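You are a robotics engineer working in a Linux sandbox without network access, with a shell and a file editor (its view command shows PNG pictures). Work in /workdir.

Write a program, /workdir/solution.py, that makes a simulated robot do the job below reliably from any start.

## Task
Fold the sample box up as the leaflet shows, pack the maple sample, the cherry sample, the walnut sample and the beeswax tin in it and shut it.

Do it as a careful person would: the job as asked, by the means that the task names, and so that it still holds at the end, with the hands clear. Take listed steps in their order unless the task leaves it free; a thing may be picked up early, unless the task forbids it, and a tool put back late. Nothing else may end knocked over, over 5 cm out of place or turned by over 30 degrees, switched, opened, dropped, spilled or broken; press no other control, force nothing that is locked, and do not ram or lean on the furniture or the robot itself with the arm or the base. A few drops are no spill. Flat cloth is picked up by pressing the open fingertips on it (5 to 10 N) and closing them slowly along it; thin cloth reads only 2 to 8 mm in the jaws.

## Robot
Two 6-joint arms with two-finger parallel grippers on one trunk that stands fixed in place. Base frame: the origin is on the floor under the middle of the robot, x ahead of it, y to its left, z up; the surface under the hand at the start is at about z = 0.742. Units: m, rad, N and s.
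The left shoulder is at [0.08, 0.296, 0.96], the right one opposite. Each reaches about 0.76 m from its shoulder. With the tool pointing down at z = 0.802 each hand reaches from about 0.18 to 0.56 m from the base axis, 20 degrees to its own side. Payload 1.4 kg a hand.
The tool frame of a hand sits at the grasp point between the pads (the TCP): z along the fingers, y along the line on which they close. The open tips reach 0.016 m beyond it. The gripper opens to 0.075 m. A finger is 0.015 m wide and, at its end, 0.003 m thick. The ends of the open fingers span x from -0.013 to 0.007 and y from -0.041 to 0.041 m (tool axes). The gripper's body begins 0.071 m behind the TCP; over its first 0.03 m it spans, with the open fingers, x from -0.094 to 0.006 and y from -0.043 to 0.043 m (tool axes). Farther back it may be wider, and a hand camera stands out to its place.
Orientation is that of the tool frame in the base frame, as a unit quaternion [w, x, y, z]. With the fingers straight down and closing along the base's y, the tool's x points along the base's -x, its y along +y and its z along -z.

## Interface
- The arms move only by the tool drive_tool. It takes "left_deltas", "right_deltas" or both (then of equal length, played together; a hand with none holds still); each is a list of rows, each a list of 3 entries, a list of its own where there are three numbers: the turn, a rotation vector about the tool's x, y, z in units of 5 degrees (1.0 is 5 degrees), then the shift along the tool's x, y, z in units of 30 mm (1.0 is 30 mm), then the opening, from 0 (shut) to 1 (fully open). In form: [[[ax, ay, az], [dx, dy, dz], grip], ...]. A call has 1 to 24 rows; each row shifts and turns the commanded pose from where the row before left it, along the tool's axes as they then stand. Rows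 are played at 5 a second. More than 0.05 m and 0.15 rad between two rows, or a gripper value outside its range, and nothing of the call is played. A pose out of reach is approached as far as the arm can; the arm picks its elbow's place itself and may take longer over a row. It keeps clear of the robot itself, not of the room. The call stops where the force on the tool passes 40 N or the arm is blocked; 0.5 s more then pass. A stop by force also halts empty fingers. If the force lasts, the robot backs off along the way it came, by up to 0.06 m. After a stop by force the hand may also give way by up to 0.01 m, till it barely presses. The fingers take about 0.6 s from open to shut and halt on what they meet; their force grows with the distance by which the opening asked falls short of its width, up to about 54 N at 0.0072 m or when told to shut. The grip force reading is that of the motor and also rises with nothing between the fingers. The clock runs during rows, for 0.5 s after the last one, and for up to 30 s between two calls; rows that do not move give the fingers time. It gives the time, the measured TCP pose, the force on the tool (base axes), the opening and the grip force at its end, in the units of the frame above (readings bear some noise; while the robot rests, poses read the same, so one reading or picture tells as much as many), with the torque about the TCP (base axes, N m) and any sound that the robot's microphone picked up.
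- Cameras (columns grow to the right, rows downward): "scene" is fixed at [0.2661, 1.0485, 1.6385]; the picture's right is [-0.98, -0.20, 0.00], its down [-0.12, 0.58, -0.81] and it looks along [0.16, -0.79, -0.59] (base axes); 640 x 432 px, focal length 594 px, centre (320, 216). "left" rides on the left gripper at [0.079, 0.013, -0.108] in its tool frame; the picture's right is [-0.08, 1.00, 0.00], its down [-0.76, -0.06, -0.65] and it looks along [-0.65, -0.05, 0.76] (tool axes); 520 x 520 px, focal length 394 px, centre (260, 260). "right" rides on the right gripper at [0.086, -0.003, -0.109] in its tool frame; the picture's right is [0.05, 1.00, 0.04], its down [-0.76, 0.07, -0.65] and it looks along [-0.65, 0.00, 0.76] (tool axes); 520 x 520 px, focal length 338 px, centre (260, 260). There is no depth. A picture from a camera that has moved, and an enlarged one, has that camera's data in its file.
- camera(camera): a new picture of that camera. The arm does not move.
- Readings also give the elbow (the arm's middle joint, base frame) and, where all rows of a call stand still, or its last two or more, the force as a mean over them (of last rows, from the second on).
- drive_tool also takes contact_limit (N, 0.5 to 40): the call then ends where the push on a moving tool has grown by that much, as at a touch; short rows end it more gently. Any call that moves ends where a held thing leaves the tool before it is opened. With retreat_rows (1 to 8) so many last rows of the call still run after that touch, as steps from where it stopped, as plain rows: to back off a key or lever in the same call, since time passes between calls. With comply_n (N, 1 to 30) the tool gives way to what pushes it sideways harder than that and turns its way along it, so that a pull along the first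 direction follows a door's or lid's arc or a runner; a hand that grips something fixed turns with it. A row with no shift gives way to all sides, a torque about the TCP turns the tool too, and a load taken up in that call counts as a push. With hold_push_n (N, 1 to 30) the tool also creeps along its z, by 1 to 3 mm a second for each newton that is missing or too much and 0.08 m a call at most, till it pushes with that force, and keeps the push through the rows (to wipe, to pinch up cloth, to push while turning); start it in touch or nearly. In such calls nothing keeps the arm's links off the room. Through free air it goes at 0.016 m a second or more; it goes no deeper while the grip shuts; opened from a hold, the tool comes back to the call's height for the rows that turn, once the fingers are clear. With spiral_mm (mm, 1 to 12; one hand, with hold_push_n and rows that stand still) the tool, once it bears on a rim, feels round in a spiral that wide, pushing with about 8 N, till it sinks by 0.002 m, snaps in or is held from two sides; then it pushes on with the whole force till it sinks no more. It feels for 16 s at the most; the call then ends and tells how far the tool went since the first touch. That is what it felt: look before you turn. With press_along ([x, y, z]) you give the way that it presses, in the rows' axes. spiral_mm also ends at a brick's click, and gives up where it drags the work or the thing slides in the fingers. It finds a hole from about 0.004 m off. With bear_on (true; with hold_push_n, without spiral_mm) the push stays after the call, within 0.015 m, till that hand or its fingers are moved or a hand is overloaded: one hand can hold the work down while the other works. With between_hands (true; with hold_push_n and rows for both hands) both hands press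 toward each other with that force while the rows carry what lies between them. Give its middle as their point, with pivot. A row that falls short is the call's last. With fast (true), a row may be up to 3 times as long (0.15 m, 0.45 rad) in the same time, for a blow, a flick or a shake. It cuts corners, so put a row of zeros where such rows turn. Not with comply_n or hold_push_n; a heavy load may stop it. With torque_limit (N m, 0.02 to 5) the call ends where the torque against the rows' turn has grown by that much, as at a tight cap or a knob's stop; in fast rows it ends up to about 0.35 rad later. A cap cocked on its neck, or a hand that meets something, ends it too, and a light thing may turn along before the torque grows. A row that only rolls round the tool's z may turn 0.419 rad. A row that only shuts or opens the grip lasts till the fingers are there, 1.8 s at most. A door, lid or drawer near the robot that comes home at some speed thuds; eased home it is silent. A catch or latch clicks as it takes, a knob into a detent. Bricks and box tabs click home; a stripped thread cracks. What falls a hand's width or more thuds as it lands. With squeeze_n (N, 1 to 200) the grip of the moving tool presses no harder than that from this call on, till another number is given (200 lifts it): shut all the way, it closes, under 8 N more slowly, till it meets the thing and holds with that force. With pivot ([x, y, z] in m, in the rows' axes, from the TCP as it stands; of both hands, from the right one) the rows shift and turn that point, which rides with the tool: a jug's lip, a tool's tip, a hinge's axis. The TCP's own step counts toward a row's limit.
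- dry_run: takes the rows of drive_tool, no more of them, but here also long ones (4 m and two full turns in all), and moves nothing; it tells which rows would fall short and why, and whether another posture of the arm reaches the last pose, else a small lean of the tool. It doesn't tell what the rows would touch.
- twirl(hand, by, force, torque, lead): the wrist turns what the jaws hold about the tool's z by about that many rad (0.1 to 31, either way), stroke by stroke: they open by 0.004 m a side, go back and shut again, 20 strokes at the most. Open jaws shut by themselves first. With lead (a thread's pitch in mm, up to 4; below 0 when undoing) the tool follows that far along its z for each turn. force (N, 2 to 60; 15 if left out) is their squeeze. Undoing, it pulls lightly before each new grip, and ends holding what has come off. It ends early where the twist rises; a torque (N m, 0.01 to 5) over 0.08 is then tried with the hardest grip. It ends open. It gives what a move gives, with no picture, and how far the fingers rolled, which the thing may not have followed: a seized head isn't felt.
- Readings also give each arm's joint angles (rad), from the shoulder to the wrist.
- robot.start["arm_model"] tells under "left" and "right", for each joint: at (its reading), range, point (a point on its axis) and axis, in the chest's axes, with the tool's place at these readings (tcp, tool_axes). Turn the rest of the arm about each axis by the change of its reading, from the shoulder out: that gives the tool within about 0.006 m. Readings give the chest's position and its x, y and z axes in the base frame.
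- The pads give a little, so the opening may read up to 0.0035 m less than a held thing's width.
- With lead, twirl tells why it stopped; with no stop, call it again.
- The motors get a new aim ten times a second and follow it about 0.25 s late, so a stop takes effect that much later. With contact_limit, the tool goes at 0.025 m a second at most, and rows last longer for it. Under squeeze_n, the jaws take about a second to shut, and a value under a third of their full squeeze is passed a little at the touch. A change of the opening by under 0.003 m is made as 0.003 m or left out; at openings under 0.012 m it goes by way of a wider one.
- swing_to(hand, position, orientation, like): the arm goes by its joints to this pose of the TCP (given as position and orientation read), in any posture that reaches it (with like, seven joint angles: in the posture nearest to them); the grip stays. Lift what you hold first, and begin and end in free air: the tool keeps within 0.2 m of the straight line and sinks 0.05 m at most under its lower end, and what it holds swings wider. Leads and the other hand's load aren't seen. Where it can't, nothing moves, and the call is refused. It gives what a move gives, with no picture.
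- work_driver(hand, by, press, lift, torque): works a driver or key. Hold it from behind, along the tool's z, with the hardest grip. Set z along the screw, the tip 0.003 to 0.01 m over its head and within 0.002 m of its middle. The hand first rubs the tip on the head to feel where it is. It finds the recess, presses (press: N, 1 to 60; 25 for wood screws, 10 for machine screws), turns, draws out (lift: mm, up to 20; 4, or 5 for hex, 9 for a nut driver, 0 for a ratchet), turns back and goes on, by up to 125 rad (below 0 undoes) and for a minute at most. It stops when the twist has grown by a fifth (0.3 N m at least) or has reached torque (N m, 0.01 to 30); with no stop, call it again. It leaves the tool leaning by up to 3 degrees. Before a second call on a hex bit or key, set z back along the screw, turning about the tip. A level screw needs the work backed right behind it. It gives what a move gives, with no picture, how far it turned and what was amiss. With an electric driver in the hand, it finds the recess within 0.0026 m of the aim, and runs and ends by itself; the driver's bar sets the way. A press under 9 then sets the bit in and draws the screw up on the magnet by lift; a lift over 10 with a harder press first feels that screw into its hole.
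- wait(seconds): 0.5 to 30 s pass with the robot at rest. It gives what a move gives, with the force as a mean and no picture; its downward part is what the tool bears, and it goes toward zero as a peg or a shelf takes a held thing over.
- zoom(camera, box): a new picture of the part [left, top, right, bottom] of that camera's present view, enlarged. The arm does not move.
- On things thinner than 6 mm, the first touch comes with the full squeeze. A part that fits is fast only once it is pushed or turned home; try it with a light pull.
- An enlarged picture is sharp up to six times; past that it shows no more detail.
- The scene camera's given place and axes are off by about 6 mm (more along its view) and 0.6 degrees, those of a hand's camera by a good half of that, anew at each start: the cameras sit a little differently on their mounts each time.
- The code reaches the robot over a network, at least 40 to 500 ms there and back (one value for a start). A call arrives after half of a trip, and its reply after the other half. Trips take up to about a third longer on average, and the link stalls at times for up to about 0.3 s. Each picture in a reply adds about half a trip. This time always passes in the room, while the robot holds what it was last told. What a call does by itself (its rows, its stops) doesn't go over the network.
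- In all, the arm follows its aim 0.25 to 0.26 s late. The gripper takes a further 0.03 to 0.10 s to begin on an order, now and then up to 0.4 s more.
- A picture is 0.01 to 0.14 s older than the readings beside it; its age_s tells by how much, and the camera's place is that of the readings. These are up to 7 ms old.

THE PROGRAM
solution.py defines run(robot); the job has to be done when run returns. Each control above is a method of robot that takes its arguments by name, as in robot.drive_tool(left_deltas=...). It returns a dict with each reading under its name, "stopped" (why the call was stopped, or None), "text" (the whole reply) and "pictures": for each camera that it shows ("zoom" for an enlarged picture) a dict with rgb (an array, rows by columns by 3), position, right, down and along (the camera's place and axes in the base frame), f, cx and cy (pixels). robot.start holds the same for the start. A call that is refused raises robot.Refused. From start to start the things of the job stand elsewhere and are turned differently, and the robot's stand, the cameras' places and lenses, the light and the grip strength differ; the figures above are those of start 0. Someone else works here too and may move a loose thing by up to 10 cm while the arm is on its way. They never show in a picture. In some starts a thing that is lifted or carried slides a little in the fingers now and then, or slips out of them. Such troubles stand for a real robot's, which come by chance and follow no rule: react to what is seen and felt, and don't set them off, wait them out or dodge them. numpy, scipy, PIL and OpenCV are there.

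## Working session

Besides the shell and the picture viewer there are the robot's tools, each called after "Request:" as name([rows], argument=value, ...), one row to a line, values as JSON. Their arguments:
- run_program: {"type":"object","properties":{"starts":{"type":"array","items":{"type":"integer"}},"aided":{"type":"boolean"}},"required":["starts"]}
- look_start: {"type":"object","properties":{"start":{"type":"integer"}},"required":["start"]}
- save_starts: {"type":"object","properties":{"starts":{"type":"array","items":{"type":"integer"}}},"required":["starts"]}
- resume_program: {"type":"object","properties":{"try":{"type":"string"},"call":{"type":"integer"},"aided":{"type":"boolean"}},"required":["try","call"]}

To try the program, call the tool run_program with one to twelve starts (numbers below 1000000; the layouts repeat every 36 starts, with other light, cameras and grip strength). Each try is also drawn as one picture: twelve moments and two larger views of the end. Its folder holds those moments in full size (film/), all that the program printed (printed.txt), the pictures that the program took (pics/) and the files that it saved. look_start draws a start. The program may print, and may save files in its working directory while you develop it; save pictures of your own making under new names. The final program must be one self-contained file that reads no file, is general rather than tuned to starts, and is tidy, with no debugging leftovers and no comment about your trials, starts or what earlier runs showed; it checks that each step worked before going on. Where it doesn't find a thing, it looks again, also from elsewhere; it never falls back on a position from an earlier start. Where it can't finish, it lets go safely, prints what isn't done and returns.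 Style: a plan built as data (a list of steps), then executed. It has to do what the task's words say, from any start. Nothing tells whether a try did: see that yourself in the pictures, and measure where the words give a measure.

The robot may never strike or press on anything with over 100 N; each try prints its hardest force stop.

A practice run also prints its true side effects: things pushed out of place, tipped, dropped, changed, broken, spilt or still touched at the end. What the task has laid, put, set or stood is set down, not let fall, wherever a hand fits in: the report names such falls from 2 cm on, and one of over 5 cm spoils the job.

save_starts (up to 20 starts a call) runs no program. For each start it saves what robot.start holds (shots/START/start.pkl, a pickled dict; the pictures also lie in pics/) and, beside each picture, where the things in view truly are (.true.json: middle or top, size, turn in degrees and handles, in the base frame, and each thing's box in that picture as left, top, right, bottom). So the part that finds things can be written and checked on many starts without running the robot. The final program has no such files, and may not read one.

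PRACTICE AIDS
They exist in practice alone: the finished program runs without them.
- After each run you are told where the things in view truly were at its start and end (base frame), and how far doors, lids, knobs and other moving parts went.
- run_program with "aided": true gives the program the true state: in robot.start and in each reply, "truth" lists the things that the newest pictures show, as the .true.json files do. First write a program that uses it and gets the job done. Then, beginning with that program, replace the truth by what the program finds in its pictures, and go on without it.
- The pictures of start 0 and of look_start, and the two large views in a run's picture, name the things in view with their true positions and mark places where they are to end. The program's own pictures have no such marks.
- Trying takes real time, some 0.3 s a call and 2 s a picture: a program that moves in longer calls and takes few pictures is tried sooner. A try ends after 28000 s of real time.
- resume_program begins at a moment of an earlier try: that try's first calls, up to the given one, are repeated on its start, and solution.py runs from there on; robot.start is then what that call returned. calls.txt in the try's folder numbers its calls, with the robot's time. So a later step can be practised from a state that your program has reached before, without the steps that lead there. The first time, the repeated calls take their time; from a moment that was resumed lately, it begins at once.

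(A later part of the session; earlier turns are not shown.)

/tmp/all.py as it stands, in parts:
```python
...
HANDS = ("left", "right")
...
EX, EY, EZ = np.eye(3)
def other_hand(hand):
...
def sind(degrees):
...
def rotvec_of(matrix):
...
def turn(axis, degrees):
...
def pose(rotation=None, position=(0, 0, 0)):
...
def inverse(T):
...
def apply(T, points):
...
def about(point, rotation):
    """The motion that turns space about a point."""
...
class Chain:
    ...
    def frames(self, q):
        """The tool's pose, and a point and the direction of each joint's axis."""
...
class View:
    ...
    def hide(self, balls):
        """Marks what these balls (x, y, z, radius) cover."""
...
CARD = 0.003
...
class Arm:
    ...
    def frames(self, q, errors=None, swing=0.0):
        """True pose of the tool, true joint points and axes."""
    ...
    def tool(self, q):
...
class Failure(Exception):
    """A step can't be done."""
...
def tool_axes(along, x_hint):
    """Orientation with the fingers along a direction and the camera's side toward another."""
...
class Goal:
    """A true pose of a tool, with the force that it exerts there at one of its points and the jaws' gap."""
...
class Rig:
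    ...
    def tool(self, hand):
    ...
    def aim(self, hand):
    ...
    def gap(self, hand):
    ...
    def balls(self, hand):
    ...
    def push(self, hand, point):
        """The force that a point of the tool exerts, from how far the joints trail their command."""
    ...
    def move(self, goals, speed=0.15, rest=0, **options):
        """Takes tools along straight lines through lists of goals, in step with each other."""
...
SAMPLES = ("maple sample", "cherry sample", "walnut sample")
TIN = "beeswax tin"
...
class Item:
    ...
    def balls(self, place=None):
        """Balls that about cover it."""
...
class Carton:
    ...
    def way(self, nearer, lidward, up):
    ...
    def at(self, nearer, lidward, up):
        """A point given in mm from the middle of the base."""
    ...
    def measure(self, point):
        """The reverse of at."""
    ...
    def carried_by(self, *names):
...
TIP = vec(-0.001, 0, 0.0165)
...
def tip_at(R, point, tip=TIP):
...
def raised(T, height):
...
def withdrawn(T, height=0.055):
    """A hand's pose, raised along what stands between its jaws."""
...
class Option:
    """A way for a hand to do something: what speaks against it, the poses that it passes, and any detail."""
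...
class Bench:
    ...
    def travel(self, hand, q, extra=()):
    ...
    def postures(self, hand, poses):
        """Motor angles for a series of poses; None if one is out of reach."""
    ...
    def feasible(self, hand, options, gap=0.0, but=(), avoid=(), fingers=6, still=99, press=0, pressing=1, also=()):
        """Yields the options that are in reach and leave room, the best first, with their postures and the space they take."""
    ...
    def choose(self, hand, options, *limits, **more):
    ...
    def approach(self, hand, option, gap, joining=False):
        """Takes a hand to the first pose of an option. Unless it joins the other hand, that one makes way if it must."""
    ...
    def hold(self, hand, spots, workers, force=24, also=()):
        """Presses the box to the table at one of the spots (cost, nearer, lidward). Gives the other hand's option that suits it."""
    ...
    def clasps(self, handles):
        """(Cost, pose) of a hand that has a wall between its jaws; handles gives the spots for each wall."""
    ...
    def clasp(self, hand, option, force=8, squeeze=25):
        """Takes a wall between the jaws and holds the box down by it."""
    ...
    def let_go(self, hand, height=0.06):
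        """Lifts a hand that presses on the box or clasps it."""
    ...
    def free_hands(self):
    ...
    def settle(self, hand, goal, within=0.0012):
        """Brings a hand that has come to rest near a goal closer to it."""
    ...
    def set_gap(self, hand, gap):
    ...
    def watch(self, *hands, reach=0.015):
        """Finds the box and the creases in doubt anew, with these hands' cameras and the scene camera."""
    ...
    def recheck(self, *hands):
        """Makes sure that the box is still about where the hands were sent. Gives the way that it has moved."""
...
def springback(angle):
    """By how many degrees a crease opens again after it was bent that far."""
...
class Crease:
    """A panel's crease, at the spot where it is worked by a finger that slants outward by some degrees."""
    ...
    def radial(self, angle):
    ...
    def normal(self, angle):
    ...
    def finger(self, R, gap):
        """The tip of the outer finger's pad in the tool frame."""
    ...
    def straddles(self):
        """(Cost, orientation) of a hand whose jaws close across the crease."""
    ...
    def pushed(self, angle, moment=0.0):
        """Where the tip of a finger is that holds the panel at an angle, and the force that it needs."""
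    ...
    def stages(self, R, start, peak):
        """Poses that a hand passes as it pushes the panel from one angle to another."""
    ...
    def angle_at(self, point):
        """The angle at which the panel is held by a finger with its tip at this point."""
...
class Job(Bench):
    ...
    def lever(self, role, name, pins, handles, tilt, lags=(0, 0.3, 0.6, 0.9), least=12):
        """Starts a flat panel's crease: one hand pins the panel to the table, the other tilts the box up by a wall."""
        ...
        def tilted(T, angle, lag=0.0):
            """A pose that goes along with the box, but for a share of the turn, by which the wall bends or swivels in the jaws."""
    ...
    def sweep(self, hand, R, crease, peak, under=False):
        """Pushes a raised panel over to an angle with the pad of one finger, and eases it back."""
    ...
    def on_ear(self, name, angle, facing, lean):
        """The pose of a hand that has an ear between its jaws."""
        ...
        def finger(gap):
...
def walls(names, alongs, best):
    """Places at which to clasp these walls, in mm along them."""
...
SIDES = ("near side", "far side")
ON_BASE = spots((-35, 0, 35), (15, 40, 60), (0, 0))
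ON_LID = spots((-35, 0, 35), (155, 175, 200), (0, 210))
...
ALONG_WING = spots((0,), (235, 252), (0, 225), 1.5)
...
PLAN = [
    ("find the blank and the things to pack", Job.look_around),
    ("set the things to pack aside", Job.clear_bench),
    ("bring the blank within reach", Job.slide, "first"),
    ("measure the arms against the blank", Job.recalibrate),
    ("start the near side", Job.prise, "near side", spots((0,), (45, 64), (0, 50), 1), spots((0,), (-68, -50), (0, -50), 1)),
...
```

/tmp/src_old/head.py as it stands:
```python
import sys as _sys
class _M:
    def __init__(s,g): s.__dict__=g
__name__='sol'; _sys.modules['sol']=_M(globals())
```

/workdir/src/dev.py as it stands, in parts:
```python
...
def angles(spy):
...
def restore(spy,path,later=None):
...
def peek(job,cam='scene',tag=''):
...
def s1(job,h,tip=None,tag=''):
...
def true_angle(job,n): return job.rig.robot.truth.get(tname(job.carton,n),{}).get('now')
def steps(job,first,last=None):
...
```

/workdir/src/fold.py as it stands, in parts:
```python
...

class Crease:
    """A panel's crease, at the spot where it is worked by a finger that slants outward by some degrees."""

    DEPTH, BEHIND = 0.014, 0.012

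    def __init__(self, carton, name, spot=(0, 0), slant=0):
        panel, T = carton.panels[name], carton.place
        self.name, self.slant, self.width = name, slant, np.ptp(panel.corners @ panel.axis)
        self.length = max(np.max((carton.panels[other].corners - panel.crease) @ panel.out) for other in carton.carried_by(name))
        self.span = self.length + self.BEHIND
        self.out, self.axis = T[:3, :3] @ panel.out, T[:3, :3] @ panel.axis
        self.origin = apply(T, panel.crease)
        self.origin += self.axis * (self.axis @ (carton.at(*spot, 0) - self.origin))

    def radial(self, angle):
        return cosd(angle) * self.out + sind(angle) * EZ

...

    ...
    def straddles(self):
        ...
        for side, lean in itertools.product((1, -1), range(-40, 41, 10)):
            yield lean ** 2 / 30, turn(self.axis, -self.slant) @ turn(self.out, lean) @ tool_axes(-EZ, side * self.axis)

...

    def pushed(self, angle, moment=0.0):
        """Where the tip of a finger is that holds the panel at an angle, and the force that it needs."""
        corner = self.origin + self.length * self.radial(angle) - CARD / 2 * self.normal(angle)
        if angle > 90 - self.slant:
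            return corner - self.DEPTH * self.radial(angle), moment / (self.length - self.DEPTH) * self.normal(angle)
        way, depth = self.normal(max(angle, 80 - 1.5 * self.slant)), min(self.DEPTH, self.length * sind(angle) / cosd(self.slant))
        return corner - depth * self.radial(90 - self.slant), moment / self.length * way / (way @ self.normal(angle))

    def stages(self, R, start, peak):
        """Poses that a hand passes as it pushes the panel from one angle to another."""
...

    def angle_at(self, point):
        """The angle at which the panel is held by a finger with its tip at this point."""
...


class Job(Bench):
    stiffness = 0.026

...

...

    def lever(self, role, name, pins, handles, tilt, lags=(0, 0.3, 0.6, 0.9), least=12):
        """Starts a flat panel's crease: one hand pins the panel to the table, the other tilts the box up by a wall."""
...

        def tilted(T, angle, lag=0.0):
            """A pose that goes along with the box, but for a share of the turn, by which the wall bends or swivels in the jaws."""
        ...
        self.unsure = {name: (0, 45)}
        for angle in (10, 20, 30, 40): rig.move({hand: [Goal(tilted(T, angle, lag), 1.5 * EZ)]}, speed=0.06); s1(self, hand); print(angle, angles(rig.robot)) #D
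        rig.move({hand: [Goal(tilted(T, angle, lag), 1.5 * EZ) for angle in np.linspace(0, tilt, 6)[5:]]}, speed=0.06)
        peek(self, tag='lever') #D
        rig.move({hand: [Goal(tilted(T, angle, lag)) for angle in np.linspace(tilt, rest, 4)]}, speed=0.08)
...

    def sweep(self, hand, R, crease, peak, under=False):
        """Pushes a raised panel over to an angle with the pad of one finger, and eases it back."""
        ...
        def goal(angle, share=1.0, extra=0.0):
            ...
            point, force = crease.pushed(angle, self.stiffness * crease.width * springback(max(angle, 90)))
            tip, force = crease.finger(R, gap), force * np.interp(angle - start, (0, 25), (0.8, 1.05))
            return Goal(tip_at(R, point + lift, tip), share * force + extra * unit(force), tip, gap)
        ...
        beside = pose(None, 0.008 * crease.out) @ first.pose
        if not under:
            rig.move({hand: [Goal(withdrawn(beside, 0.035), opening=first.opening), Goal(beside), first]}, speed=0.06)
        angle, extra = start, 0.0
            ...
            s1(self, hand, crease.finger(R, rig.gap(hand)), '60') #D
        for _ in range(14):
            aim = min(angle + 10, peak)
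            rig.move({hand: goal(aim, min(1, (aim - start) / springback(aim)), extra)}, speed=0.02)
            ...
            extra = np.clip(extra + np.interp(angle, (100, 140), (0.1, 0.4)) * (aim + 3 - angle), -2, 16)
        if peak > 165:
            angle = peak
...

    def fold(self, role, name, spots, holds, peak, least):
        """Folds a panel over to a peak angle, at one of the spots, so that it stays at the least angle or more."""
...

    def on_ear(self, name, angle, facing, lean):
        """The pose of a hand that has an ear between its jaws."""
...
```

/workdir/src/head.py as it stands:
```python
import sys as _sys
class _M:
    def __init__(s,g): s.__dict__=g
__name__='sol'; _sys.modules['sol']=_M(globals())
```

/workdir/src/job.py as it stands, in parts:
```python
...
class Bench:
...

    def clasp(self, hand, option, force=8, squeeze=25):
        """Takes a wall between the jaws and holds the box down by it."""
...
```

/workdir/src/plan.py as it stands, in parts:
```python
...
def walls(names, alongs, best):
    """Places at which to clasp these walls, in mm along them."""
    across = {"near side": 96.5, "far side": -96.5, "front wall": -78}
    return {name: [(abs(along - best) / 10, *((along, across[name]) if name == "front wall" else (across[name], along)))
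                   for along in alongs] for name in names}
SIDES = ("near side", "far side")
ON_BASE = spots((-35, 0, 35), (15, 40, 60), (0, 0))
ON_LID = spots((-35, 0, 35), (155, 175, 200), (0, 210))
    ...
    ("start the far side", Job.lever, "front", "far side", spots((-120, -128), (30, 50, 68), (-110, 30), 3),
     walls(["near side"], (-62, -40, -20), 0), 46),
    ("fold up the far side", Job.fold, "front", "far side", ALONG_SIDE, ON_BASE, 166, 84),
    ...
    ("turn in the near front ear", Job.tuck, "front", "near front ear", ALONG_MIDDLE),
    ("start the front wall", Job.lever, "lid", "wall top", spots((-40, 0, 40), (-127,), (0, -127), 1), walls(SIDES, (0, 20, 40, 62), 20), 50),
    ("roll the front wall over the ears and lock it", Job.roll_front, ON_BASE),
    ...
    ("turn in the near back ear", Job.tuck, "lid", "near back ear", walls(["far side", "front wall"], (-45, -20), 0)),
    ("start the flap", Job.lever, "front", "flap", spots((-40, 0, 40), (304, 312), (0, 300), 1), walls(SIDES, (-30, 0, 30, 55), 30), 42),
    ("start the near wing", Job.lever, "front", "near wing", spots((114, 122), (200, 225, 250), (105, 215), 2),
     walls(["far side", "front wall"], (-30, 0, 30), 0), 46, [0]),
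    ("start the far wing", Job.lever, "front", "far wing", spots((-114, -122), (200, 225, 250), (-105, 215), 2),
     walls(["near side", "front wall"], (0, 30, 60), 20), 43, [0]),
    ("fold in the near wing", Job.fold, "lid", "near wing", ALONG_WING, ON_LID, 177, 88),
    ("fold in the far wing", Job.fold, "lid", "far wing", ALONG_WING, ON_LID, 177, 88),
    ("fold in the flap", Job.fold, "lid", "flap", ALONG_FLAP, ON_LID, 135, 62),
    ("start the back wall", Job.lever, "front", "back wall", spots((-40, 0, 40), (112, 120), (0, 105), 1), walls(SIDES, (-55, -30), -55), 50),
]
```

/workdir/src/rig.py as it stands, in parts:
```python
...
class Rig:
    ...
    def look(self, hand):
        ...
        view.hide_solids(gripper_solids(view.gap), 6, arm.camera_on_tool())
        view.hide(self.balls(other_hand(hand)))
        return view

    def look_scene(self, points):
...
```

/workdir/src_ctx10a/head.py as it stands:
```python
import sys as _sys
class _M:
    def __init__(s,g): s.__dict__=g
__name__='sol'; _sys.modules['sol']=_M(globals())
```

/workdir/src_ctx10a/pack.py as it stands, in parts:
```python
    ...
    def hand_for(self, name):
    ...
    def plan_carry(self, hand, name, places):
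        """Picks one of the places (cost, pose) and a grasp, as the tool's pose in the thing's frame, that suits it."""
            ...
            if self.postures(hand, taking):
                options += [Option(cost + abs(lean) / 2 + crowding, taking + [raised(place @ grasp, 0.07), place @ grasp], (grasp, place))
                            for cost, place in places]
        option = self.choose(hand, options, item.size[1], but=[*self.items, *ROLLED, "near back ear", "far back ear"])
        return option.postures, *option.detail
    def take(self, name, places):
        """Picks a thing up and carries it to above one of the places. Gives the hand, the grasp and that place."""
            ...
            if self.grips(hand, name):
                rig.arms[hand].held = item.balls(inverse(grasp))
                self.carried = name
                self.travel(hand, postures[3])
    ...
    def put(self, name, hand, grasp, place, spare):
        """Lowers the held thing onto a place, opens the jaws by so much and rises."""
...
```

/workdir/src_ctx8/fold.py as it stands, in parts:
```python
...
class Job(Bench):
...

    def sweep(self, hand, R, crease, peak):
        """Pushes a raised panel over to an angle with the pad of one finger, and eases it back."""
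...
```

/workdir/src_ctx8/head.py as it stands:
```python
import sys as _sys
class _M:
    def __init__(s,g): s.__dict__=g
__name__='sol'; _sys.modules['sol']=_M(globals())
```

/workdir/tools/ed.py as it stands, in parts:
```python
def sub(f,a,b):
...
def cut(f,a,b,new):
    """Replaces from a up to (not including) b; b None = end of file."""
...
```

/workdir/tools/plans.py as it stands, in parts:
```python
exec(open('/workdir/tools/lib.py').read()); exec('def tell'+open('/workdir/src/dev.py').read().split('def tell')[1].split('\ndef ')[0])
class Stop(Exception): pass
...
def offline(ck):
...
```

```bash
cd /workdir && cp -r src src_ctx11a && python3 - <<'EOF'
exec(open('tools/ed.py').read())
cut('fold','    def fold(self, role, name, spots, holds, peak, least):','    def on_ear(','''    def nudge(self, hand, R, crease, angle):
        """Pushes a panel that leans in too far back to an angle, with the inner finger."""
        def goal(angle, depth=0.008):
            point = crease.origin + crease.length * crease.radial(angle) - CARD / 2 * crease.out - depth * EZ
            return Goal(tip_at(R, point, crease.finger(R, -0.035)))

        clear = self.carton.angles[crease.name] + 12
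        self.rig.move({hand: [goal(clear, -0.02), goal(clear), goal(angle)]}, speed=0.04, rest=1)
        self.settle(hand, goal(angle))
        self.rig.move({hand: [goal(clear), goal(clear, -0.02), Goal(crease.above(R))]}, speed=0.05, rest=1)

    def fold(self, role, name, spots, holds, peak, least, most=180):
        """Folds a panel over to a peak angle, at one of the spots, so that it stays between two angles."""
        hand, carton, options = self.hand(role), self.carton, []
        if least <= carton.angles[name] <= most:
            return
        for cost, *spot in spots:
            crease = Crease(carton, name, spot)
            options += [Option(cost + more, crease.stages(R, carton.angles[name], peak), (R, spot)) for more, R in crease.straddles()]
        self.free_hands()
        option = self.hold(other_hand(hand), holds, self.feasible(hand, options, 0.06, carton.carried_by(name), press=22, pressing=-1))
        (R, spot), aim = option.detail, (least + most) / 2
        self.travel(hand, option.postures[0])
        self.recheck(hand)
        for _ in range(4):
            self.unsure = {name: (0, 120), **{ear: (-55, 5) for ear in carton.carried_by(name)[1:]}}
            if carton.angles[name] < least:
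                self.sweep(hand, R, Crease(carton, name, spot), peak)
                self.watch(hand)
            else:
                self.set_gap(hand, 0.035)
                self.nudge(hand, R, Crease(carton, name, spot), aim)
                self.watch(hand)
                aim += (least + most) / 2 - carton.angles[name]
            if least <= carton.angles[name] <= most:
                return
        raise Failure(f"the {name} doesn't stay up")

''')
sub('fold','def sweep(self, hand, R, crease, peak, under=False):','def sweep(self, hand, R, crease, peak):')
sub('fold','''        if not under:
            rig.move({hand: [Goal(withdrawn(beside''','''        rig.move({hand: [Goal(withdrawn(beside''')
sub('plan','"near wing", ALONG_WING, ON_LID, 177, 88)','"near wing", ALONG_WING, ON_LID, 177, 88, 96)')
sub('plan','"far wing", ALONG_WING, ON_LID, 177, 88)','"far wing", ALONG_WING, ON_LID, 177, 88, 96)')
sub('plan','''walls(SIDES, (-55, -30), -55), 50),
''','''walls(SIDES, (-55, -30), -55), 50),
    ("pack the maple sample", Job.pack, "maple sample"),
    ("pack the cherry sample", Job.pack, "cherry sample"),
    ("push the two samples together", Job.close_ranks),
    ("pack the walnut sample", Job.pack, "walnut sample"),
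    ("pack the beeswax tin", Job.pack, "beeswax tin"),
''')
sub('pack','''                options += [Option(cost + abs(lean) / 2 + crowding, taking + [raised(place @ grasp, 0.07), place @ grasp], (grasp, place))
                            for cost, place in places]
''','''                for cost, place in places:
                    place = place @ pose(turn(EZ, -heading))
                    options.append(Option(cost + abs(lean) / 2 + crowding, taking + [raised(place @ grasp, 0.07), place @ grasp], (grasp, place)))
''')
sub('pack','''                rig.arms[hand].held = item.balls(inverse(grasp))
''','''                item.size = item.size * (1 if item.is_round else rig.gap(hand) / item.size[1])
                rig.arms[hand].held = item.balls(inverse(grasp))
''')
open('src/pack.py','a').write('''
    def berth(self, name):
        """Where a thing goes in the box: the samples in a row from the front, the tin beside them, all clear of the wings."""
        (length, width, _), across = 1000 * self.items[SAMPLES[0]].size, 1000 * self.items[TIN].size[0]
        end = 88 - (176 - length - across) / 3
        lidwards = dict(zip(SAMPLES, (-54 + width / 2, -45 + 1.5 * width, 72 - width / 2)))
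        spot = (across / 2 - end, 0) if name == TIN else (end - length / 2, lidwards[name])
        return pose(self.carton.place[:3, :3], self.carton.at(*spot, 1.5))

    def pack(self, name):
        """Sets a thing down in the open box."""
        carton = self.carton
        if name in self.packed:
            return
        self.free_hands()
        before = carton.place
        hand, grasp, place = self.take(name, [(0, self.berth(name) @ pose(turn(EZ, angle))) for angle in (0, 180)])
        self.recheck(hand)
        self.put(name, hand, grasp, carton.place @ inverse(before) @ place, 0.0036)
        self.packed[name] = inverse(carton.place) @ self.items[name].place
        peek(self, hand, 'packed'); items_truth(self) #D

    def close_ranks(self):
        """Pushes the first two samples together toward the front wall, leaving a slot for the flap."""
        rig, carton, width = self.rig, self.carton, 1000 * self.items[SAMPLES[0]].size[1]
        hand, nearer = min(HANDS, key=lambda hand: abs(rig.tool(hand)[1, 3])), carton.measure(self.berth(SAMPLES[0])[:3, 3])[0]
        first, last = 2 * width - 34, 2 * width - 62 + 1.2 * (43 - width)
        option = self.choose(hand, [Option(cost, [tip_at(R, carton.at(nearer, *spot)) for spot in ((first, 70), (first, 9), (last, 9))])
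                                    for cost, R in Crease(carton, "back wall").straddles()])
        self.approach(hand, option, 0)
        moved = self.recheck(hand)
        above, behind, ahead = (moved @ T for T in option.poses)
        rig.move({hand: [Goal(raised(behind, 0.02)), Goal(behind)]}, speed=0.06)
        pushing = Goal(ahead, carton.way(0, -0.4, 0), TIP)
        rig.move({hand: pushing}, speed=0.03, rest=1)
        self.settle(hand, pushing)
        s1(self, hand, tag='pushed') #D
        reached = carton.measure(apply(rig.tool(hand), TIP))[1]
        rig.move({hand: [Goal(behind), Goal(above)]}, speed=0.06)
        peek(self, hand, 'packed'); items_truth(self) #D
        if reached > last + 4:
            raise Failure("the samples don't close up")
''')
sub('rig','''        view.hide(self.balls(other_hand(hand)))
''','''        view.hide(self.balls(other_hand(hand)))
        view.hide(np.column_stack([apply(self.tool(hand), arm.held[:, :3]), arm.held[:, 3] + 0.003]))
''')
open('src/dev.py','a').write('''def items_truth(job):
    T=job.rig.robot.truth; b=T['sample box']; B=pose(turn(EZ,b['yaw']),b['centre'])
    print('    items',[(n[:3],*(apply(inverse(B),T[n]['centre'])*1000*(job.carton.near,1,1)).round().astype(int).tolist(),round((T[n]['yaw']-b['yaw']+90)%180-90)) for n in job.items if n in T],'want',[job.carton.measure(job.berth(n)[:3,3])[:2].round().astype(int).tolist() for n in job.items])
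''')
EOF
cat > /tmp/t1.py <<'EOF'
_name='x'
exec(open('/workdir/tools/plans.py').read())
job=offline('101/s20')
for n in job.items:
    print(n,job.carton.measure(job.berth(n)[:3,3]))
    try: job.plan_carry(job.hand_for(n),n,[(0, job.berth(n) @ pose(turn(EZ, angle))) for angle in (0, 180)])
    except Failure as e: print(e)
attempt(job,Job.close_ranks)
job.carton.angles.update({'far wing':92,'flap':72})
attempt(job,*PLAN[23][1:])
for l in (0,0.3): attempt(job,*PLAN[23][1:-1],42,[l]);  attempt(job,*PLAN[23][1:-2],walls(['front wall'],(-30,0,30),0),42,[l])
EOF
python3 /tmp/t1.py
```

```text
maple sample [ 28.58 -33.45   1.5 ]
   left cost 18 room 0.79 at (41 441 2) lean 0 z (-0 0) q (-26 18 121 38 89 -29) q3>55  
cherry sample [28.58 16.65  1.5 ]
   left cost 0 room 1.00 at (24 512 2) lean 0 z (-0 0) q (-36 26 108 42 89 -39) q3>73  
walnut sample [28.58 51.45  1.5 ]
   left cost 0 room 1.00 at (-91 432 2) lean 0 z (-0 0) q (-18 42 83 52 89 -22) q3>73  
beeswax tin [-55.4   0.    1.5]
   right cost 10 room 1.00 at (104 -365 4) lean 20 z (2 -34) q (-2 12 132 36 110 89) q3>70  
   right cost 3 room 1.00 at (29 48 9) lean 10 z (-17 0) q (46 47 69 55 96 43) q3>69  
   work cost 46 room 1.00 at (98 -55 28) lean 20 z (-5 34) q (41 14 121 30 75 -51) q3>96  0.9
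   hold cost 15 room 1.00 at (-2 107 4) lean 20 z (-15 -31) q (26 29 112 18 77 -6) q3>109 apart 34 total 61 
   work cost 13 room 1.00 at (98 -55 28) lean 20 z (-5 34) q (41 14 121 30 75 -51) q3>61  0
   hold cost 45 room 0.72 at (-3 116 4) lean 30 z (2 -50) q (18 34 107 24 60 -12) q3>104 apart 22 total 75 
   work cost 31 room 1.00 at (30 -78 28) lean 30 z (-50 1) q (38 16 120 17 105 31) q3>59  0
   hold cost 69 room 0.79 at (44 117 4) lean 40 z (7 -64) q (11 33 121 15 49 23) q3>119 apart 34 total 100 
   work cost 22 room 1.00 at (98 -55 28) lean 20 z (-5 34) q (41 14 121 30 75 -51) q3>76  0.3
   hold cost 45 room 0.72 at (-3 116 4) lean 30 z (2 -50) q (18 34 107 24 60 -12) q3>104 apart 42 total 67 
   work cost 38 room 1.00 at (30 -78 28) lean 30 z (-50 1) q (38 16 120 17 105 31) q3>76  0.3
   hold cost 24 room 0.86 at (4 116 3) lean 20 z (2 -34) q (17 35 106 28 70 31) q3>104 apart 40 total 61 
```

```bash
cd /workdir && cat > exp/c2.py <<'EOF'


def main(spy):
  job=restore(spy,'101/s20'); steps(job,20)
EOF
./mk c2
```

```text
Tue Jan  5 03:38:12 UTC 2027
```

Request:
resume_program(try="101_start39", call=498, aided=true)

```text
start 39: the program ran to its end; ended at 1569 s after 90 calls; force stops 0; side effects: none; picture: runs/102_start39/film.png
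truly, at the start (base frame, m): sample box middle [0.487, -0.193, 0.746], turned 19.0 degrees; maple sample middle [0.481, 0.333, 0.754], turned 123.0 degrees; sample box inside top [0.486, -0.191, 0.748], turned 19.0 degrees; cherry sample middle [0.578, 0.221, 0.754], turned -177.0 degrees; walnut sample middle [0.741, 0.145, 0.754], turned -32.0 degrees; beeswax tin middle [0.567, -0.548, 0.755], turned 15.0 degrees; sample box left side middle [0.371, -0.233, 0.746], turned to 0.0 degrees (shut 90.0, open 0.0); sample box left front ear middle [0.406, -0.335, 0.746], turned to -0.0 degrees (shut 90.0, open 0.0); sample box left back ear middle [0.336, -0.132, 0.746], turned to 0.0 degrees (shut 90.0, open 0.0); sample box front wall middle [0.522, -0.295, 0.746], turned to -0.0 degrees (shut 90.0, open 0.0); sample box back wall middle [0.452, -0.092, 0.746], turned to -0.0 degrees (shut 90.0, open 0.0); sample box wall top middle [0.531, -0.322, 0.746], turned to -0.0 degrees (shut 90.0, open 0.0); sample box left lid wing middle [0.312, -0.029, 0.746], turned to 0.0 degrees (shut 90.0, open 0.0); sample box inner wall middle [0.54, -0.349, 0.746], turned to -0.0 degrees (shut 90.0, open 0.0); sample box lid middle [0.418, 0.005, 0.746], turned to 0.0 degrees (shut 90.0, open 0.0); sample box right side middle [0.602, -0.153, 0.746], turned to 0.0 degrees (shut 90.0, open 0.0)
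truly, at the end (base frame, m): sample box middle [0.407, -0.003, 0.746], turned 5.0 degrees; maple sample middle [0.336, 0.431, 0.754], turned -180.0 degrees; sample box inside top [0.407, -0.001, 0.748], turned 5.0 degrees; cherry sample middle [0.346, 0.501, 0.754], turned 180.0 degrees; walnut sample middle [0.474, 0.433, 0.754], turned 1.0 degrees; beeswax tin middle [0.322, -0.375, 0.755], turned 16.0 degrees; sample box left front ear middle [0.345, -0.086, 0.773], turned to 89.9 degrees (shut 90.0, open 0.0); sample box back wall middle [0.399, 0.104, 0.749], turned to 5.3 degrees (shut 90.0, open 0.0); sample box left side middle [0.31, -0.01, 0.772], turned to 88.6 degrees (shut 90.0, open 0.0); sample box left back ear middle [0.331, 0.075, 0.773], turned to 79.1 degrees (shut 90.0, open 0.0); sample box right back ear middle [0.469, 0.087, 0.773], turned to 78.0 degrees (shut 90.0, open 0.0); sample box wall top middle [0.413, -0.081, 0.798], turned to 80.6 degrees (shut 90.0, open 0.0); sample box inner wall middle [0.413, -0.077, 0.773], turned to 98.5 degrees (shut 90.0, open 0.0); sample box front wall middle [0.413, -0.084, 0.772], turned to 89.5 degrees (shut 90.0, open 0.0); sample box lid middle [0.39, 0.206, 0.757], turned to -0.7 degrees (shut 90.0, open 0.0); sample box left lid wing middle [0.299, 0.2, 0.777], turned to 90.2 degrees (shut 90.0, open 0.0)
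truly, parts that move: sample box left side turns from 90 (shut) to 0 (open) degrees: 0 at the start, 0 to 88.7 on the way, 88.6 at the end; sample box left front ear turns from 90 (shut) to 0 (open) degrees: -0 at the start, -0 to 90 on the way, 89.9 at the end; sample box left back ear turns from 90 (shut) to 0 (open) degrees: 0 at the start, 0 to 79.3 on the way, 79.1 at the end; sample box front wall turns from 90 (shut) to 0 (open) degrees: -0 at the start, -0 to 89.6 on the way, 89.5 at the end; sample box back wall turns from 90 (shut) to 0 (open) degrees: -0 at the start, -2.4 to 21.2 on the way, 5.3 at the end; sample box wall top turns from 90 (shut) to 0 (open) degrees: -0 at the start, -0 to 81.2 on the way, 80.6 at the end; sample box left lid wing turns from 90 (shut) to 0 (open) degrees: 0 at the start, 0 to 172 on the way, 90.2 at the end; sample box inner wall turns from 90 (shut) to 0 (open) degrees: -0 at the start, -0 to 99.3 on the way, 98.5 at the end
e 1857, in lever
    raise Failure(f"the {name} stays flat")
sol.Failure: the back wall stays flat
```

```bash
cd /workdir && ./o2 120 200
```

```text
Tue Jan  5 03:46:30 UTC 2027
/workdir/runs/102_start39
STEP 20 fold in the near wing
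   work cost 7 room 1.00 at (64 252 29) lean 10 z (-0 -17) q (-4 -5 145 37 79 86) q3>136  
   hold cost 53 room 1.00 at (-39 158 4) lean 30 z (-34 37) q (47 59 62 28 87 43) q3>59 apart 31 total 64 
  [504] watch  fit 230/249 moved [ 0. -0.] -0.1 err [-4.  1.  3.] tilt 0
  [509] watch nwing=89(90.2)[18/32] fit 208/236 moved [-1. -1.] -0.0 err [-5. -0.  3.] tilt 0
CHECKPOINT s20 call 509 clock 1329.4
   (66 s) lbe=78.9 llw=90.2 lf=16.9 rbe=77.7 rlw=18.1 box [0.405, -0.006, 0.746] 4.0 tilt 0
STEP 21 fold in the far wing
   work cost 34 room 1.00 at (-109 252 -1) lean 30 z (-0 -50) q (-1 39 84 52 59 -91) q3>84  
   hold cost 31 room 0.98 at (-2 157 2) lean 20 z (-22 26) q (48 56 68 35 87 86) q3>64 apart 40 total 65 
  [516] watch nwing=86(90.2)[27/59] fit 240/324 moved [-2. -2.] 0.1 err [-7. -3.  3.] tilt 0
    60 l aim [-114.4  252.    25. ] is [-119.5  251.2   25.6] F [-5.4  1.5 -1.2] push [5.2 0.6 1.4] g42.2
  [524] peak: lbe=78.9 llw=90.2 lf=17 rbe=77.7 rlw=73 box [0.405, -0.006, 0.746] 4.0 tilt 0
  [527] watch nwing=86(90.2)[28/60] fwing=73(73.0)[55/57] fit 220/305 moved [0. 1.] 0.1 err [-7. -1.  3.] tilt 0
  [534] peak: llw=90.2 lf=17 rbe=77.7 rlw=83.3 box [0.405, -0.006, 0.746] 4.0 tilt 0
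  [537] watch nwing=86(90.2)[28/61] fwing=78(78.5)[56/62] fit 221/311 moved [ 0. -0.] 0.0 err [-7. -2.  3.] tilt 0
  [542] peak: lbe=78.9 llw=90.2 lf=17 rbe=77.7 rlw=172 box [0.405, -0.006, 0.746] 4.0 tilt 0
  [545] watch nwing=86(90.2)[28/60] fwing=99(99.4)[83/105] fit 256/358 moved [-1. -0.] 0.0 err [-7. -2.  3.] tilt 0
  [550] watch nwing=86(90.2)[27/60] fwing=91(92.4)[60/80] fit 227/326 moved [ 0. -1.] -0.0 err [-7. -2.  3.] tilt 0
CHECKPOINT s21 call 550 clock 1443.5
   (139 s) lbe=78.9 llw=90.2 lf=17 rbe=77.7 rlw=92.4 box [0.405, -0.006, 0.746] 4.0 tilt 0
STEP 22 fold in the flap
   work cost 9 room 1.00 at (-40 302 -1) lean 10 z (-17 -0) q (-0 23 108 35 89 0) q3>108  
   hold cost 41 room 0.81 at (30 154 3) lean 20 z (-32 13) q (54 51 75 35 98 87) q3>72 apart 38 total 51 
  [556] watch nwing=87(90.2)[33/42] fit 248/270 moved [-3.  1.] -0.3 err [-10.  -2.   3.] tilt 0
    60 l aim [-40.  307.9  22.9] is [-39.1 308.   26.6] F [-0.1  5.7 -0.3] push [-0.2 -5.4 -1.7] g42.5
  [562] peak: lbe=78.9 llw=90.2 lf=125.4 rbe=77.7 rlw=92.4 box [0.404, -0.007, 0.746] 3.0 tilt 0
  [565] watch flap=71(69.8)[57/83] fit 193/245 moved [2. 1.] -0.4 err [-7.  1.  3.] tilt 0
CHECKPOINT s22 call 565 clock 1503.7
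   (75 s) lbe=78.9 llw=90.2 lf=69.8 rbe=77.7 rlw=92.4 box [0.404, -0.007, 0.746] 3.0 tilt 0
STEP 23 start the back wall
   work cost 46 room 1.00 at (98 -55 28) lean 20 z (-5 34) q (42 13 122 30 75 -50) q3>96  0.9
   hold cost 15 room 1.00 at (-2 107 4) lean 20 z (-15 -31) q (26 29 113 18 77 -6) q3>109 apart 34 total 61 
    lag 0.9
  [574] watch  fit 288/404 moved [ 3. -1.] 0.3 err [-4. -0.  3.] tilt 0
     r aim [ 98.1 -45.6  52. ] is [ 98.6 -51.7  40.8] F [-2.2  2.  -5.6] push [ 1.6 -0.7  9. ] g2.9
10 bw=6.2 lbe=78.9 llw=90.2 rbe=77.7 box [0.404, -0.007, 0.755] 3.0 tilt 6
     r aim [ 98.1 -32.2  74.1] is [ 99.3 -39.7  61.8] F [ 2.5 -3.8 -6.2] push [ 1.4 -0.1  8.5] g2.9
20 bw=14.8 lbe=78.9 llw=90.2 rbe=77.7 box [0.404, -0.005, 0.767] 3.0 tilt 15
     r aim [ 98.1 -15.1  93.4] is [ 99.6 -28.   80.3] F [ 0.3 -0.8 -9.4] push [1.5 1.  7.8] g2.9
30 bw=19 lbe=78.9 llw=90.2 lid=3 rbe=78.1 box [0.404, -0.001, 0.78] 3.0 tilt 22
     r aim [ 98.1   5.1 109.4] is [ 99.9 -17.8  94.8] F [ 0.9 -4.1 -6. ] push [1.5 2.5 7.4] g2.9
40 bw=19.8 lbe=78.9 llw=90.2 lid=7.6 rbe=78.5 box [0.403, 0.002, 0.791] 3.0 tilt 27
  [581] lever: bw=21.2 lbe=79.3 llw=90.2 lid=12.1 rbe=79.1 box [0.403, 0.007, 0.802] 3.0 tilt 33
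  [588] watch bw=6(5.3)[18/18] fit 466/633 moved [2. 5.] 1.2 err [-5.  1.  3.] tilt 0
Traceback (most recent call last):
  File "solution.py", line 2387, in run
  File "solution.py", line 2431, in main
  File "solution.py", line 2421, in steps
  File "solution.py", line 1857, in lever
sol.Failure: the back wall stays flat
```

```bash
cd /workdir && cat > tools/tips.py <<'EOF'
# python3 tools/tips.py RUN CK HAND FIRST LAST KEYS : both fingertips in box mm per call
exec(open('/workdir/tools/lib.py').read())
r,ck,h,a,b,keys=sys.argv[1:7]; job=load_job(ck); rig=job.rig; arm=rig.arms[h]
f=lambda v,p=0:'('+' '.join('%.*f'%(p,x) for x in v)+')'
for e in load_log(r):
    if e['kind']=='move' and int(a)<=e['n']<=int(b):
        rig.reply=e['r']; arm.sent,arm.load,arm.aim=e['sent'][h],e['load'][h],e['aim'][h]; g=rig.gap(h); T=rig.tool(h)
        print(e['n'],'aim',f(mm(job,apply(rig.aim(h),TIP))),'is',f(mm(job,apply(T,TIP))),'tips',*(f(mm(job,apply(T,TIP+s*g/2*EY))) for s in (1,-1)),'turn',f(dirn(job,np.degrees(rotvec_of(T[:3,:3]@rig.aim(h)[:3,:3].T)))),'ff',f(dirn(job,arm.load[:3]),1),'push',f(dirn(job,rig.push(h,TIP)),1),*re.findall(r'\b(?:%s)=\S+'%keys,e['box']))
EOF
python3 tools/tips.py 102 102/s21 left 517 542 rlw; python3 tools/tips.py 101 101/s20 left 484 495 llw
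```

```text
517 aim (-104 252 1) is (-109 250 6) tips (-139 249 6) (-79 250 5) turn (0 -1 -0) ff (-0.0 0.0 0.0) push (0.0 -0.3 -1.2) rlw=18.1
518 aim (-94 252 25) is (-99 250 25) tips (-120 250 26) (-78 250 25) turn (0 -1 -0) ff (4.1 0.0 0.7) push (5.1 0.5 1.5) rlw=49.4
519 aim (-89 252 28) is (-93 250 30) tips (-113 250 31) (-74 250 30) turn (0 -1 -0) ff (3.9 0.0 0.7) push (4.5 0.1 0.5) rlw=61.4
520 aim (-88 252 29) is (-89 250 33) tips (-108 250 34) (-71 250 33) turn (0 -1 -0) ff (4.8 0.0 0.8) push (4.7 -0.2 -0.4) rlw=69.8
521 aim (-83 252 31) is (-79 250 36) tips (-96 250 36) (-62 250 36) turn (0 0 0) ff (5.3 0.0 0.8) push (4.2 -0.5 -1.7) rlw=85.6
522 aim (-73 252 32) is (-39 249 28) tips (-56 249 26) (-22 249 30) turn (-0 7 0) ff (7.3 0.0 -0.9) push (3.7 -0.2 -1.2) rlw=150.2
523 aim (-46 252 6) is (8 257 5) tips (-9 257 1) (24 256 8) turn (-2 12 2) ff (1.2 0.0 -22.6) push (1.1 -1.7 -25.8) rlw=73
525 aim (-113 252 80) is (-112 250 82) tips (-129 250 82) (-95 250 82) turn (0 -0 0) ff (-0.0 0.0 0.0) push (-0.0 0.2 -0.3) rlw=73
528 aim (-89 253 29) is (-89 251 29) tips (-106 251 29) (-72 251 29) turn (0 0 0) ff (-0.0 0.0 0.0) push (-0.1 0.5 0.9) rlw=74.3
529 aim (-82 253 31) is (-80 251 32) tips (-98 251 32) (-64 251 32) turn (0 0 -0) ff (0.8 0.0 0.1) push (0.6 0.4 0.6) rlw=85.3
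530 aim (-74 253 32) is (-67 251 30) tips (-84 251 30) (-49 251 31) turn (0 1 0) ff (2.9 0.0 -0.3) push (2.2 0.5 0.6) rlw=110.2
531 aim (-61 253 28) is (-57 251 26) tips (-74 250 26) (-40 251 26) turn (0 1 -0) ff (3.7 0.0 -2.2) push (3.6 0.8 -0.6) rlw=131.5
532 aim (-54 253 22) is (-27 252 14) tips (-44 253 13) (-10 252 16) turn (-1 6 1) ff (4.2 0.0 -5.1) push (2.4 0.5 -2.3) rlw=149.5
533 aim (-46 253 6) is (-3 257 4) tips (-20 257 1) (13 257 7) turn (-2 9 1) ff (1.2 0.0 -22.6) push (1.4 -1.6 -25.9) rlw=83.3
535 aim (-112 253 80) is (-111 252 82) tips (-128 252 82) (-94 252 82) turn (0 -0 0) ff (-0.0 0.0 0.0) push (-0.0 0.1 -0.2) rlw=78.5
538 aim (-85 253 30) is (-85 252 31) tips (-102 251 32) (-68 252 31) turn (0 -0 0) ff (-0.0 0.0 0.0) push (-0.0 0.2 0.2) rlw=80.1
539 aim (-78 253 31) is (-76 251 32) tips (-94 251 32) (-60 251 32) turn (0 0 -0) ff (0.8 -0.0 0.0) push (0.3 0.2 0.2) rlw=90.6
540 aim (-71 253 31) is (-62 251 30) tips (-79 251 29) (-45 251 30) turn (0 2 -0) ff (2.9 -0.0 -0.6) push (1.8 0.3 -0.1) rlw=119.2
541 aim (-46 253 6) is (-44 254 6) tips (-61 254 5) (-27 254 6) turn (-1 0 0) ff (1.2 -0.0 -22.6) push (2.8 -0.3 -22.2) rlw=172
484 aim (104 251 1) is (111 248 3) tips (141 248 3) (81 248 2) turn (0 1 -0) ff (-0.0 0.0 0.0) push (-1.0 -0.3 -1.5) llw=21.1
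485 aim (94 251 23) is (97 249 24) tips (119 248 24) (75 249 24) turn (0 0 0) ff (-4.1 0.0 0.7) push (-4.0 1.4 2.7) llw=53.5
486 aim (89 251 27) is (93 249 28) tips (112 249 28) (74 249 28) turn (0 0 0) ff (-3.9 0.0 0.7) push (-4.1 0.9 1.6) llw=64
487 aim (86 251 28) is (82 249 32) tips (101 249 32) (63 249 32) turn (0 -1 0) ff (-4.6 0.0 0.8) push (-4.7 -0.3 -0.9) llw=79.8
488 aim (76 251 30) is (67 249 32) tips (84 249 31) (49 249 32) turn (0 -2 1) ff (-6.3 0.0 -0.1) push (-4.9 0.8 1.0) llw=108.1
489 aim (63 251 27) is (59 249 28) tips (77 249 28) (41 250 28) turn (0 -1 0) ff (-4.8 0.0 -2.6) push (-4.5 0.5 -2.3) llw=122.9
490 aim (56 251 23) is (53 250 23) tips (70 250 23) (35 250 23) turn (0 -1 0) ff (-4.5 0.0 -4.3) push (-4.7 0.1 -4.4) llw=136.3
491 aim (52 251 18) is (48 250 18) tips (66 250 17) (31 250 18) turn (0 -1 0) ff (-3.7 0.0 -5.9) push (-3.9 0.3 -5.4) llw=149.4
492 aim (48 252 12) is (45 250 12) tips (63 250 12) (28 250 13) turn (-0 -1 0) ff (-2.5 0.0 -7.3) push (-3.1 -0.1 -7.5) llw=160.5
493 aim (47 252 6) is (44 250 6) tips (61 250 6) (26 250 6) turn (-0 -1 0) ff (-1.3 0.0 -9.0) push (-1.7 0.2 -8.4) llw=172
494 aim (46 252 4) is (43 251 5) tips (60 251 5) (25 251 5) turn (-0 -1 -0) ff (-1.2 0.0 -22.6) push (-3.0 -0.5 -23.7) llw=172
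```

```bash
cd /workdir && python3 tools/tips.py 098 098/s8 right 264 285 'rs' | cut -c1-150 | head -24
```

```text
266 aim (-118 -66 2) is (-122 -66 3) tips (-155 -65 4) (-88 -66 3) turn (-0 -1 -0) ff (-0.0 0.0 0.0) push (0.2 0.5 -0.9) rs=18.2
267 aim (-106 -67 30) is (-108 -67 27) tips (-131 -66 27) (-85 -67 27) turn (-0 0 -0) ff (3.8 -0.1 0.7) push (3.9 -0.1 0.7) rs=50.2
268 aim (-101 -67 34) is (-102 -67 32) tips (-123 -67 32) (-82 -67 32) turn (-0 -0 -0) ff (3.7 -0.1 0.6) push (3.9 0.1 0.6) rs=60.9
269 aim (-97 -67 36) is (-96 -67 36) tips (-113 -67 36) (-78 -67 36) turn (-0 0 -0) ff (4.1 -0.1 0.7) push (3.7 0.5 -0.1) rs=72.3
270 aim (-88 -67 38) is (-83 -67 40) tips (-101 -67 39) (-65 -67 40) turn (-0 1 -0) ff (4.4 -0.1 0.1) push (3.3 0.9 -1.9) rs=87.5
271 aim (-77 -67 37) is (-60 -67 34) tips (-78 -67 32) (-43 -68 34) turn (0 3 1) ff (6.0 -0.1 -1.5) push (4.2 0.3 -2.1) rs=123.8
272 aim (-49 -68 11) is (-46 -68 18) tips (-64 -68 18) (-29 -69 18) turn (-0 0 0) ff (5.0 -0.1 -20.1) push (5.7 1.7 -23.9) rs=150.6
274 aim (-122 -66 80) is (-121 -66 81) tips (-139 -66 81) (-104 -67 81) turn (-0 0 -0) ff (-0.0 0.0 0.0) push (-0.1 0.2 -0.7) rs=84.4
277 aim (-87 -68 37) is (-88 -67 37) tips (-105 -67 37) (-70 -67 37) turn (-0 -0 -0) ff (-0.0 0.0 0.0) push (-0.2 0.2 -0.6) rs=84.5
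278 aim (-79 -68 38) is (-77 -67 38) tips (-95 -67 38) (-60 -68 38) turn (-0 0 -0) ff (1.0 -0.0 -0.1) push (0.7 0.3 -0.8) rs=96
279 aim (-72 -68 37) is (-64 -67 36) tips (-82 -67 35) (-46 -68 36) turn (-0 1 0) ff (2.5 -0.0 -0.7) push (1.7 0.2 -1.3) rs=116.2
280 aim (-59 -68 32) is (-54 -68 29) tips (-71 -68 29) (-36 -69 29) turn (-0 1 0) ff (2.7 -0.0 -2.0) push (2.4 0.1 -2.2) rs=135
281 aim (-50 -68 24) is (-50 -68 24) tips (-67 -68 24) (-32 -69 24) turn (-0 -0 0) ff (3.0 -0.0 -4.1) push (3.0 0.6 -5.1) rs=143.3
282 aim (-47 -68 18) is (-48 -68 21) tips (-66 -68 21) (-30 -69 21) turn (-0 -0 0) ff (3.3 -0.0 -6.8) push (3.2 1.3 -9.0) rs=147.1
283 aim (-46 -68 16) is (-48 -68 20) tips (-66 -68 20) (-30 -69 20) turn (-0 -0 0) ff (4.1 -0.0 -10.4) push (4.4 1.5 -13.3) rs=148.9
284 aim (-45 -68 15) is (-46 -69 19) tips (-63 -68 19) (-28 -69 19) turn (0 -0 0) ff (5.4 -0.0 -14.9) push (6.2 1.5 -17.5) rs=150.2
285 aim (-44 -68 13) is (-46 -69 18) tips (-64 -68 18) (-28 -69 18) turn (0 -0 0) ff (5.6 -0.0 -18.9) push (6.4 1.8 -22.2) rs=150.9
```

```bash
cd /workdir && python3 - <<'EOF'
exec(open('tools/ed.py').read())
cut('fold','class Crease:','    def radial(self','''class Crease:
    """A panel's crease, at the spot where a finger works it."""

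    DEPTH, BEHIND = 0.014, 0.012

    def __init__(self, carton, name, spot=(0, 0)):
        panel, T = carton.panels[name], carton.place
        self.name, self.width = name, np.ptp(panel.corners @ panel.axis)
        self.length = max(np.max((carton.panels[other].corners - panel.crease) @ panel.out) for other in carton.carried_by(name))
        self.span, self.radius = self.length + self.BEHIND, self.length - self.DEPTH
        self.out, self.axis = T[:3, :3] @ panel.out, T[:3, :3] @ panel.axis
        self.origin = apply(T, panel.crease)
        self.origin += self.axis * (self.axis @ (carton.at(*spot, 0) - self.origin))

''')
sub('fold','turn(self.axis, -self.slant) @ turn(self.out, lean)','turn(self.out, lean)')
cut('fold','    def pushed(self','    def stages(','''    def pushed(self, angle, moment=0.0):
        """Where the tip of a finger is that holds the panel at an angle, and the force that it needs."""
        face = self.origin - CARD / 2 * self.normal(angle)
        if angle > 90:
            return face + self.radius * self.radial(angle), moment / self.radius * (self.normal(angle) - 0.25 * self.radial(angle))
        way, depth = self.normal(max(angle, 80)), min(self.DEPTH, self.length * sind(angle))
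        return face + self.length * self.radial(angle) - depth * EZ, moment / self.length * way / (way @ self.normal(angle))

''')
cut('fold','    def angle_at(self','class Job(Bench)','''    def held_at(self, point):
        """The angle at which the panel is held by a finger with its tip at this point, and the tip's distance from the crease."""
        run, rise = (point - self.origin) @ self.out, (point - self.origin) @ EZ
        radius = max(np.hypot(run, rise), CARD)
        if run > CARD / 2:
            return np.degrees(np.arccos(min(1, (run - CARD / 2) / self.length))), radius
        return np.degrees(np.arctan2(-run, rise) + np.arcsin(CARD / 2 / radius)) + 90, radius


''')
cut('fold','        for _ in range(14):\n            aim = min(angle + 10','        if peak > 165:','''        for _ in range(18):
            aim = min(angle + 10, peak)
            rig.move({hand: goal(aim, min(1, (aim - start) / springback(aim)), extra)}, speed=0.02)
            before, (angle, radius) = angle, crease.held_at(apply(rig.tool(hand), crease.finger(R, rig.gap(hand))) - lift)
            print('     ~ %.0f is %.0f r %.0f' % (aim, angle, 1000 * radius), 'ff', dirn(self, rig.arms[hand].load[:3]), 'push', dirn(self, rig.push(hand, crease.finger(R, 0.035))), true_angle(self, crease.name)) #D
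            if angle > min(peak - 1.5, 165) or radius > crease.length + 0.003:
                break
            crease.radius = crease.length - np.clip(crease.length - radius + 0.002, 0.01, crease.DEPTH)
            extra = np.clip(extra + np.interp(angle, (100, 140), (0.08, 0.4)) * max(aim + 3 - angle, -3), -2, 0 if before <= 80 < angle else 16)
''')
sub('fold','np.interp(angle - start, (0, 25), (0.8, 1.05))','np.interp(angle - start, (0, 25), (0.8, 1.05 if angle <= 90 else 0.95))')
# lever: negative tilt lifts the panel's side
cut('fold','    def lever(self','        def tilted(T','''    def lever(self, role, name, pins, handles, tilt, lags=(0,), least=12):
        """Starts a flat panel's crease: one hand pins the panel to the table, the other tilts the box up by a wall."""
        hand, rig, carton = self.hand(role), self.rig, self.carton
        crease, risen, options = Crease(carton, name), copy.copy(carton), []
        if carton.angles[name] >= least:
            return

''')
sub('fold','''        for angle in (10, 20, 30, 40): rig.move({hand: [Goal(tilted(T, angle, lag), 1.5 * EZ)]}, speed=0.06); s1(self, hand); print(angle, angles(rig.robot)) #D
''','')
sub('fold','np.linspace(0, tilt, 6)[5:]]}, speed=0.06)\n','np.linspace(0, tilt, 6)[1:]]}, speed=0.06, rest=1)\n        s1(self, hand) #D\n')
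sub('fold','''    def sweep(self, hand, R, crease, peak):''','''    def hoist(self, name, holds, handles, tilt, least=10):
        """Starts a flat panel's crease: one hand holds the base down, the other lifts the lid by a standing panel."""
        hand, rig, carton = self.hand("lid"), self.rig, self.carton
        if carton.angles[name] >= least:
            return

        def lifted(T, angle):
            crease = Crease(carton, name)
            return about(crease.origin, turn(crease.axis, angle - carton.angles[name])) @ T

        options = [Option(cost, [withdrawn(T), T, lifted(T, tilt / 2), lifted(T, tilt)]) for cost, T in self.clasps(handles)]
        self.free_hands()
        option = self.hold(other_hand(hand), holds, self.feasible(hand, options, 0.03, but=list(handles)), 15)
        self.approach(hand, option, 0.034, joining=True)
        T, rest = self.clasp(hand, option, 0, 30), tilt - springback(tilt)
        self.unsure = {name: (0, 45), "lid": (-10, 25)}
        rig.move({hand: [Goal(lifted(T, angle), EZ) for angle in np.linspace(carton.angles[name], tilt, 6)]}, speed=0.1, rest=1)
        s1(self, hand); peek(self, tag='lever') #D
        rig.move({hand: [Goal(lifted(T, angle)) for angle in np.linspace(tilt, rest, 4)]}, speed=0.1, rest=1)
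        self.let_go(hand)
        carton.angles[name] = rest
        self.watch(hand)
        if carton.angles[name] < least:
            raise Failure(f"the {name} stays flat")

    def sweep(self, hand, R, crease, peak):''')
cut('job','        carton = self.carton\n        for wall, spots in handles.items():','    def clasp(self','''        carton = self.carton
        for wall, spots in handles.items():
            panel = carton.panels[wall]
            along = carton.place[:3, :3] @ panel.axis
            slope = carton.frames({wall: carton.angles[wall] - 90})[wall] @ inverse(carton.place)
            for (cost, *spot), side, lean in itertools.product(spots, (1, -1), range(-50, 51, 10)):
                R = turn(np.cross(EZ, along), lean) @ tool_axes(-EZ, side * along)
                yield cost + lean ** 2 / 40, slope @ tip_at(R, carton.at(*spot, 1000 * panel.length - 23))

''')
sub('plan','''    across = {"near side": 96.5, "far side": -96.5, "front wall": -78}
    return {name: [(abs(along - best) / 10, *((along, across[name]) if name == "front wall" else (across[name], along)))''','''    across = {"near side": 96.5, "far side": -96.5, "front wall": -78, "flap": 285.5}
    return {name: [(abs(along - best) / 10, *((across[name], along) if name in SIDES else (along, across[name])))''')
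sub('plan','''Job.lever, "front", "back wall", spots((-40, 0, 40), (112, 120), (0, 105), 1), walls(SIDES, (-55, -30), -55), 50),''','''Job.hoist, "back wall", ON_BASE, walls(["flap"], (-30, 0, 30), 0), 46),''')
sub('plan','''(-62, -40, -20), 0), 46),''','''(-62, -40, -20), 0), 46, LAGS),''')
sub('plan','''(0, 20, 40, 62), 20), 50),''','''(0, 20, 40, 62), 20), 50, LAGS),''')
sub('plan','''(-30, 0, 30, 55), 30), 42),''','''(-30, 0, 30, 55), 30), 42, LAGS),''')
sub('plan',', 46, [0]),',', 46),'); sub('plan',', 43, [0]),',', 43),')
sub('plan','ON_BASE = ','LAGS = (0, 0.3, 0.6, 0.9)\nON_BASE = ')
EOF
cat > /tmp/t1.py <<'EOF'
_name='x'
exec(open('/workdir/tools/plans.py').read())
for x in (.395,.44):
    job=offline('102/s22'); job.carton.place[0,3]=x
    attempt(job,*PLAN[23][1:])
EOF
python3 /tmp/t1.py; grep -n slant src/*.py
```

```text
   work cost 0 room 1.00 at (-0 292 16) lean 20 z (-0 -34) q (-12 28 107 44 69 -13) q3>77  
   hold cost 7 room 1.00 at (-0 15 2) lean 0 z (-0 0) q (37 51 74 54 89 85) q3>70 apart 48 total 7 
   work cost 2 room 1.00 at (0 292 16) lean 22 z (-17 -34) q (-11 28 107 34 68 -8) q3>76  
   hold cost 10 room 1.00 at (-2 17 2) lean 10 z (-14 10) q (33 50 77 42 88 85) q3>74 apart 68 total 13 
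src/see.py:68:            slant = np.linalg.norm(self.rays(pixel))
src/see.py:69:            if depth > radius and slant < 2:
src/see.py:70:                cv2.circle(self.hidden, np.round(pixel).astype(int), int(self.f * radius / depth * slant) + 3, 1, -1)
```

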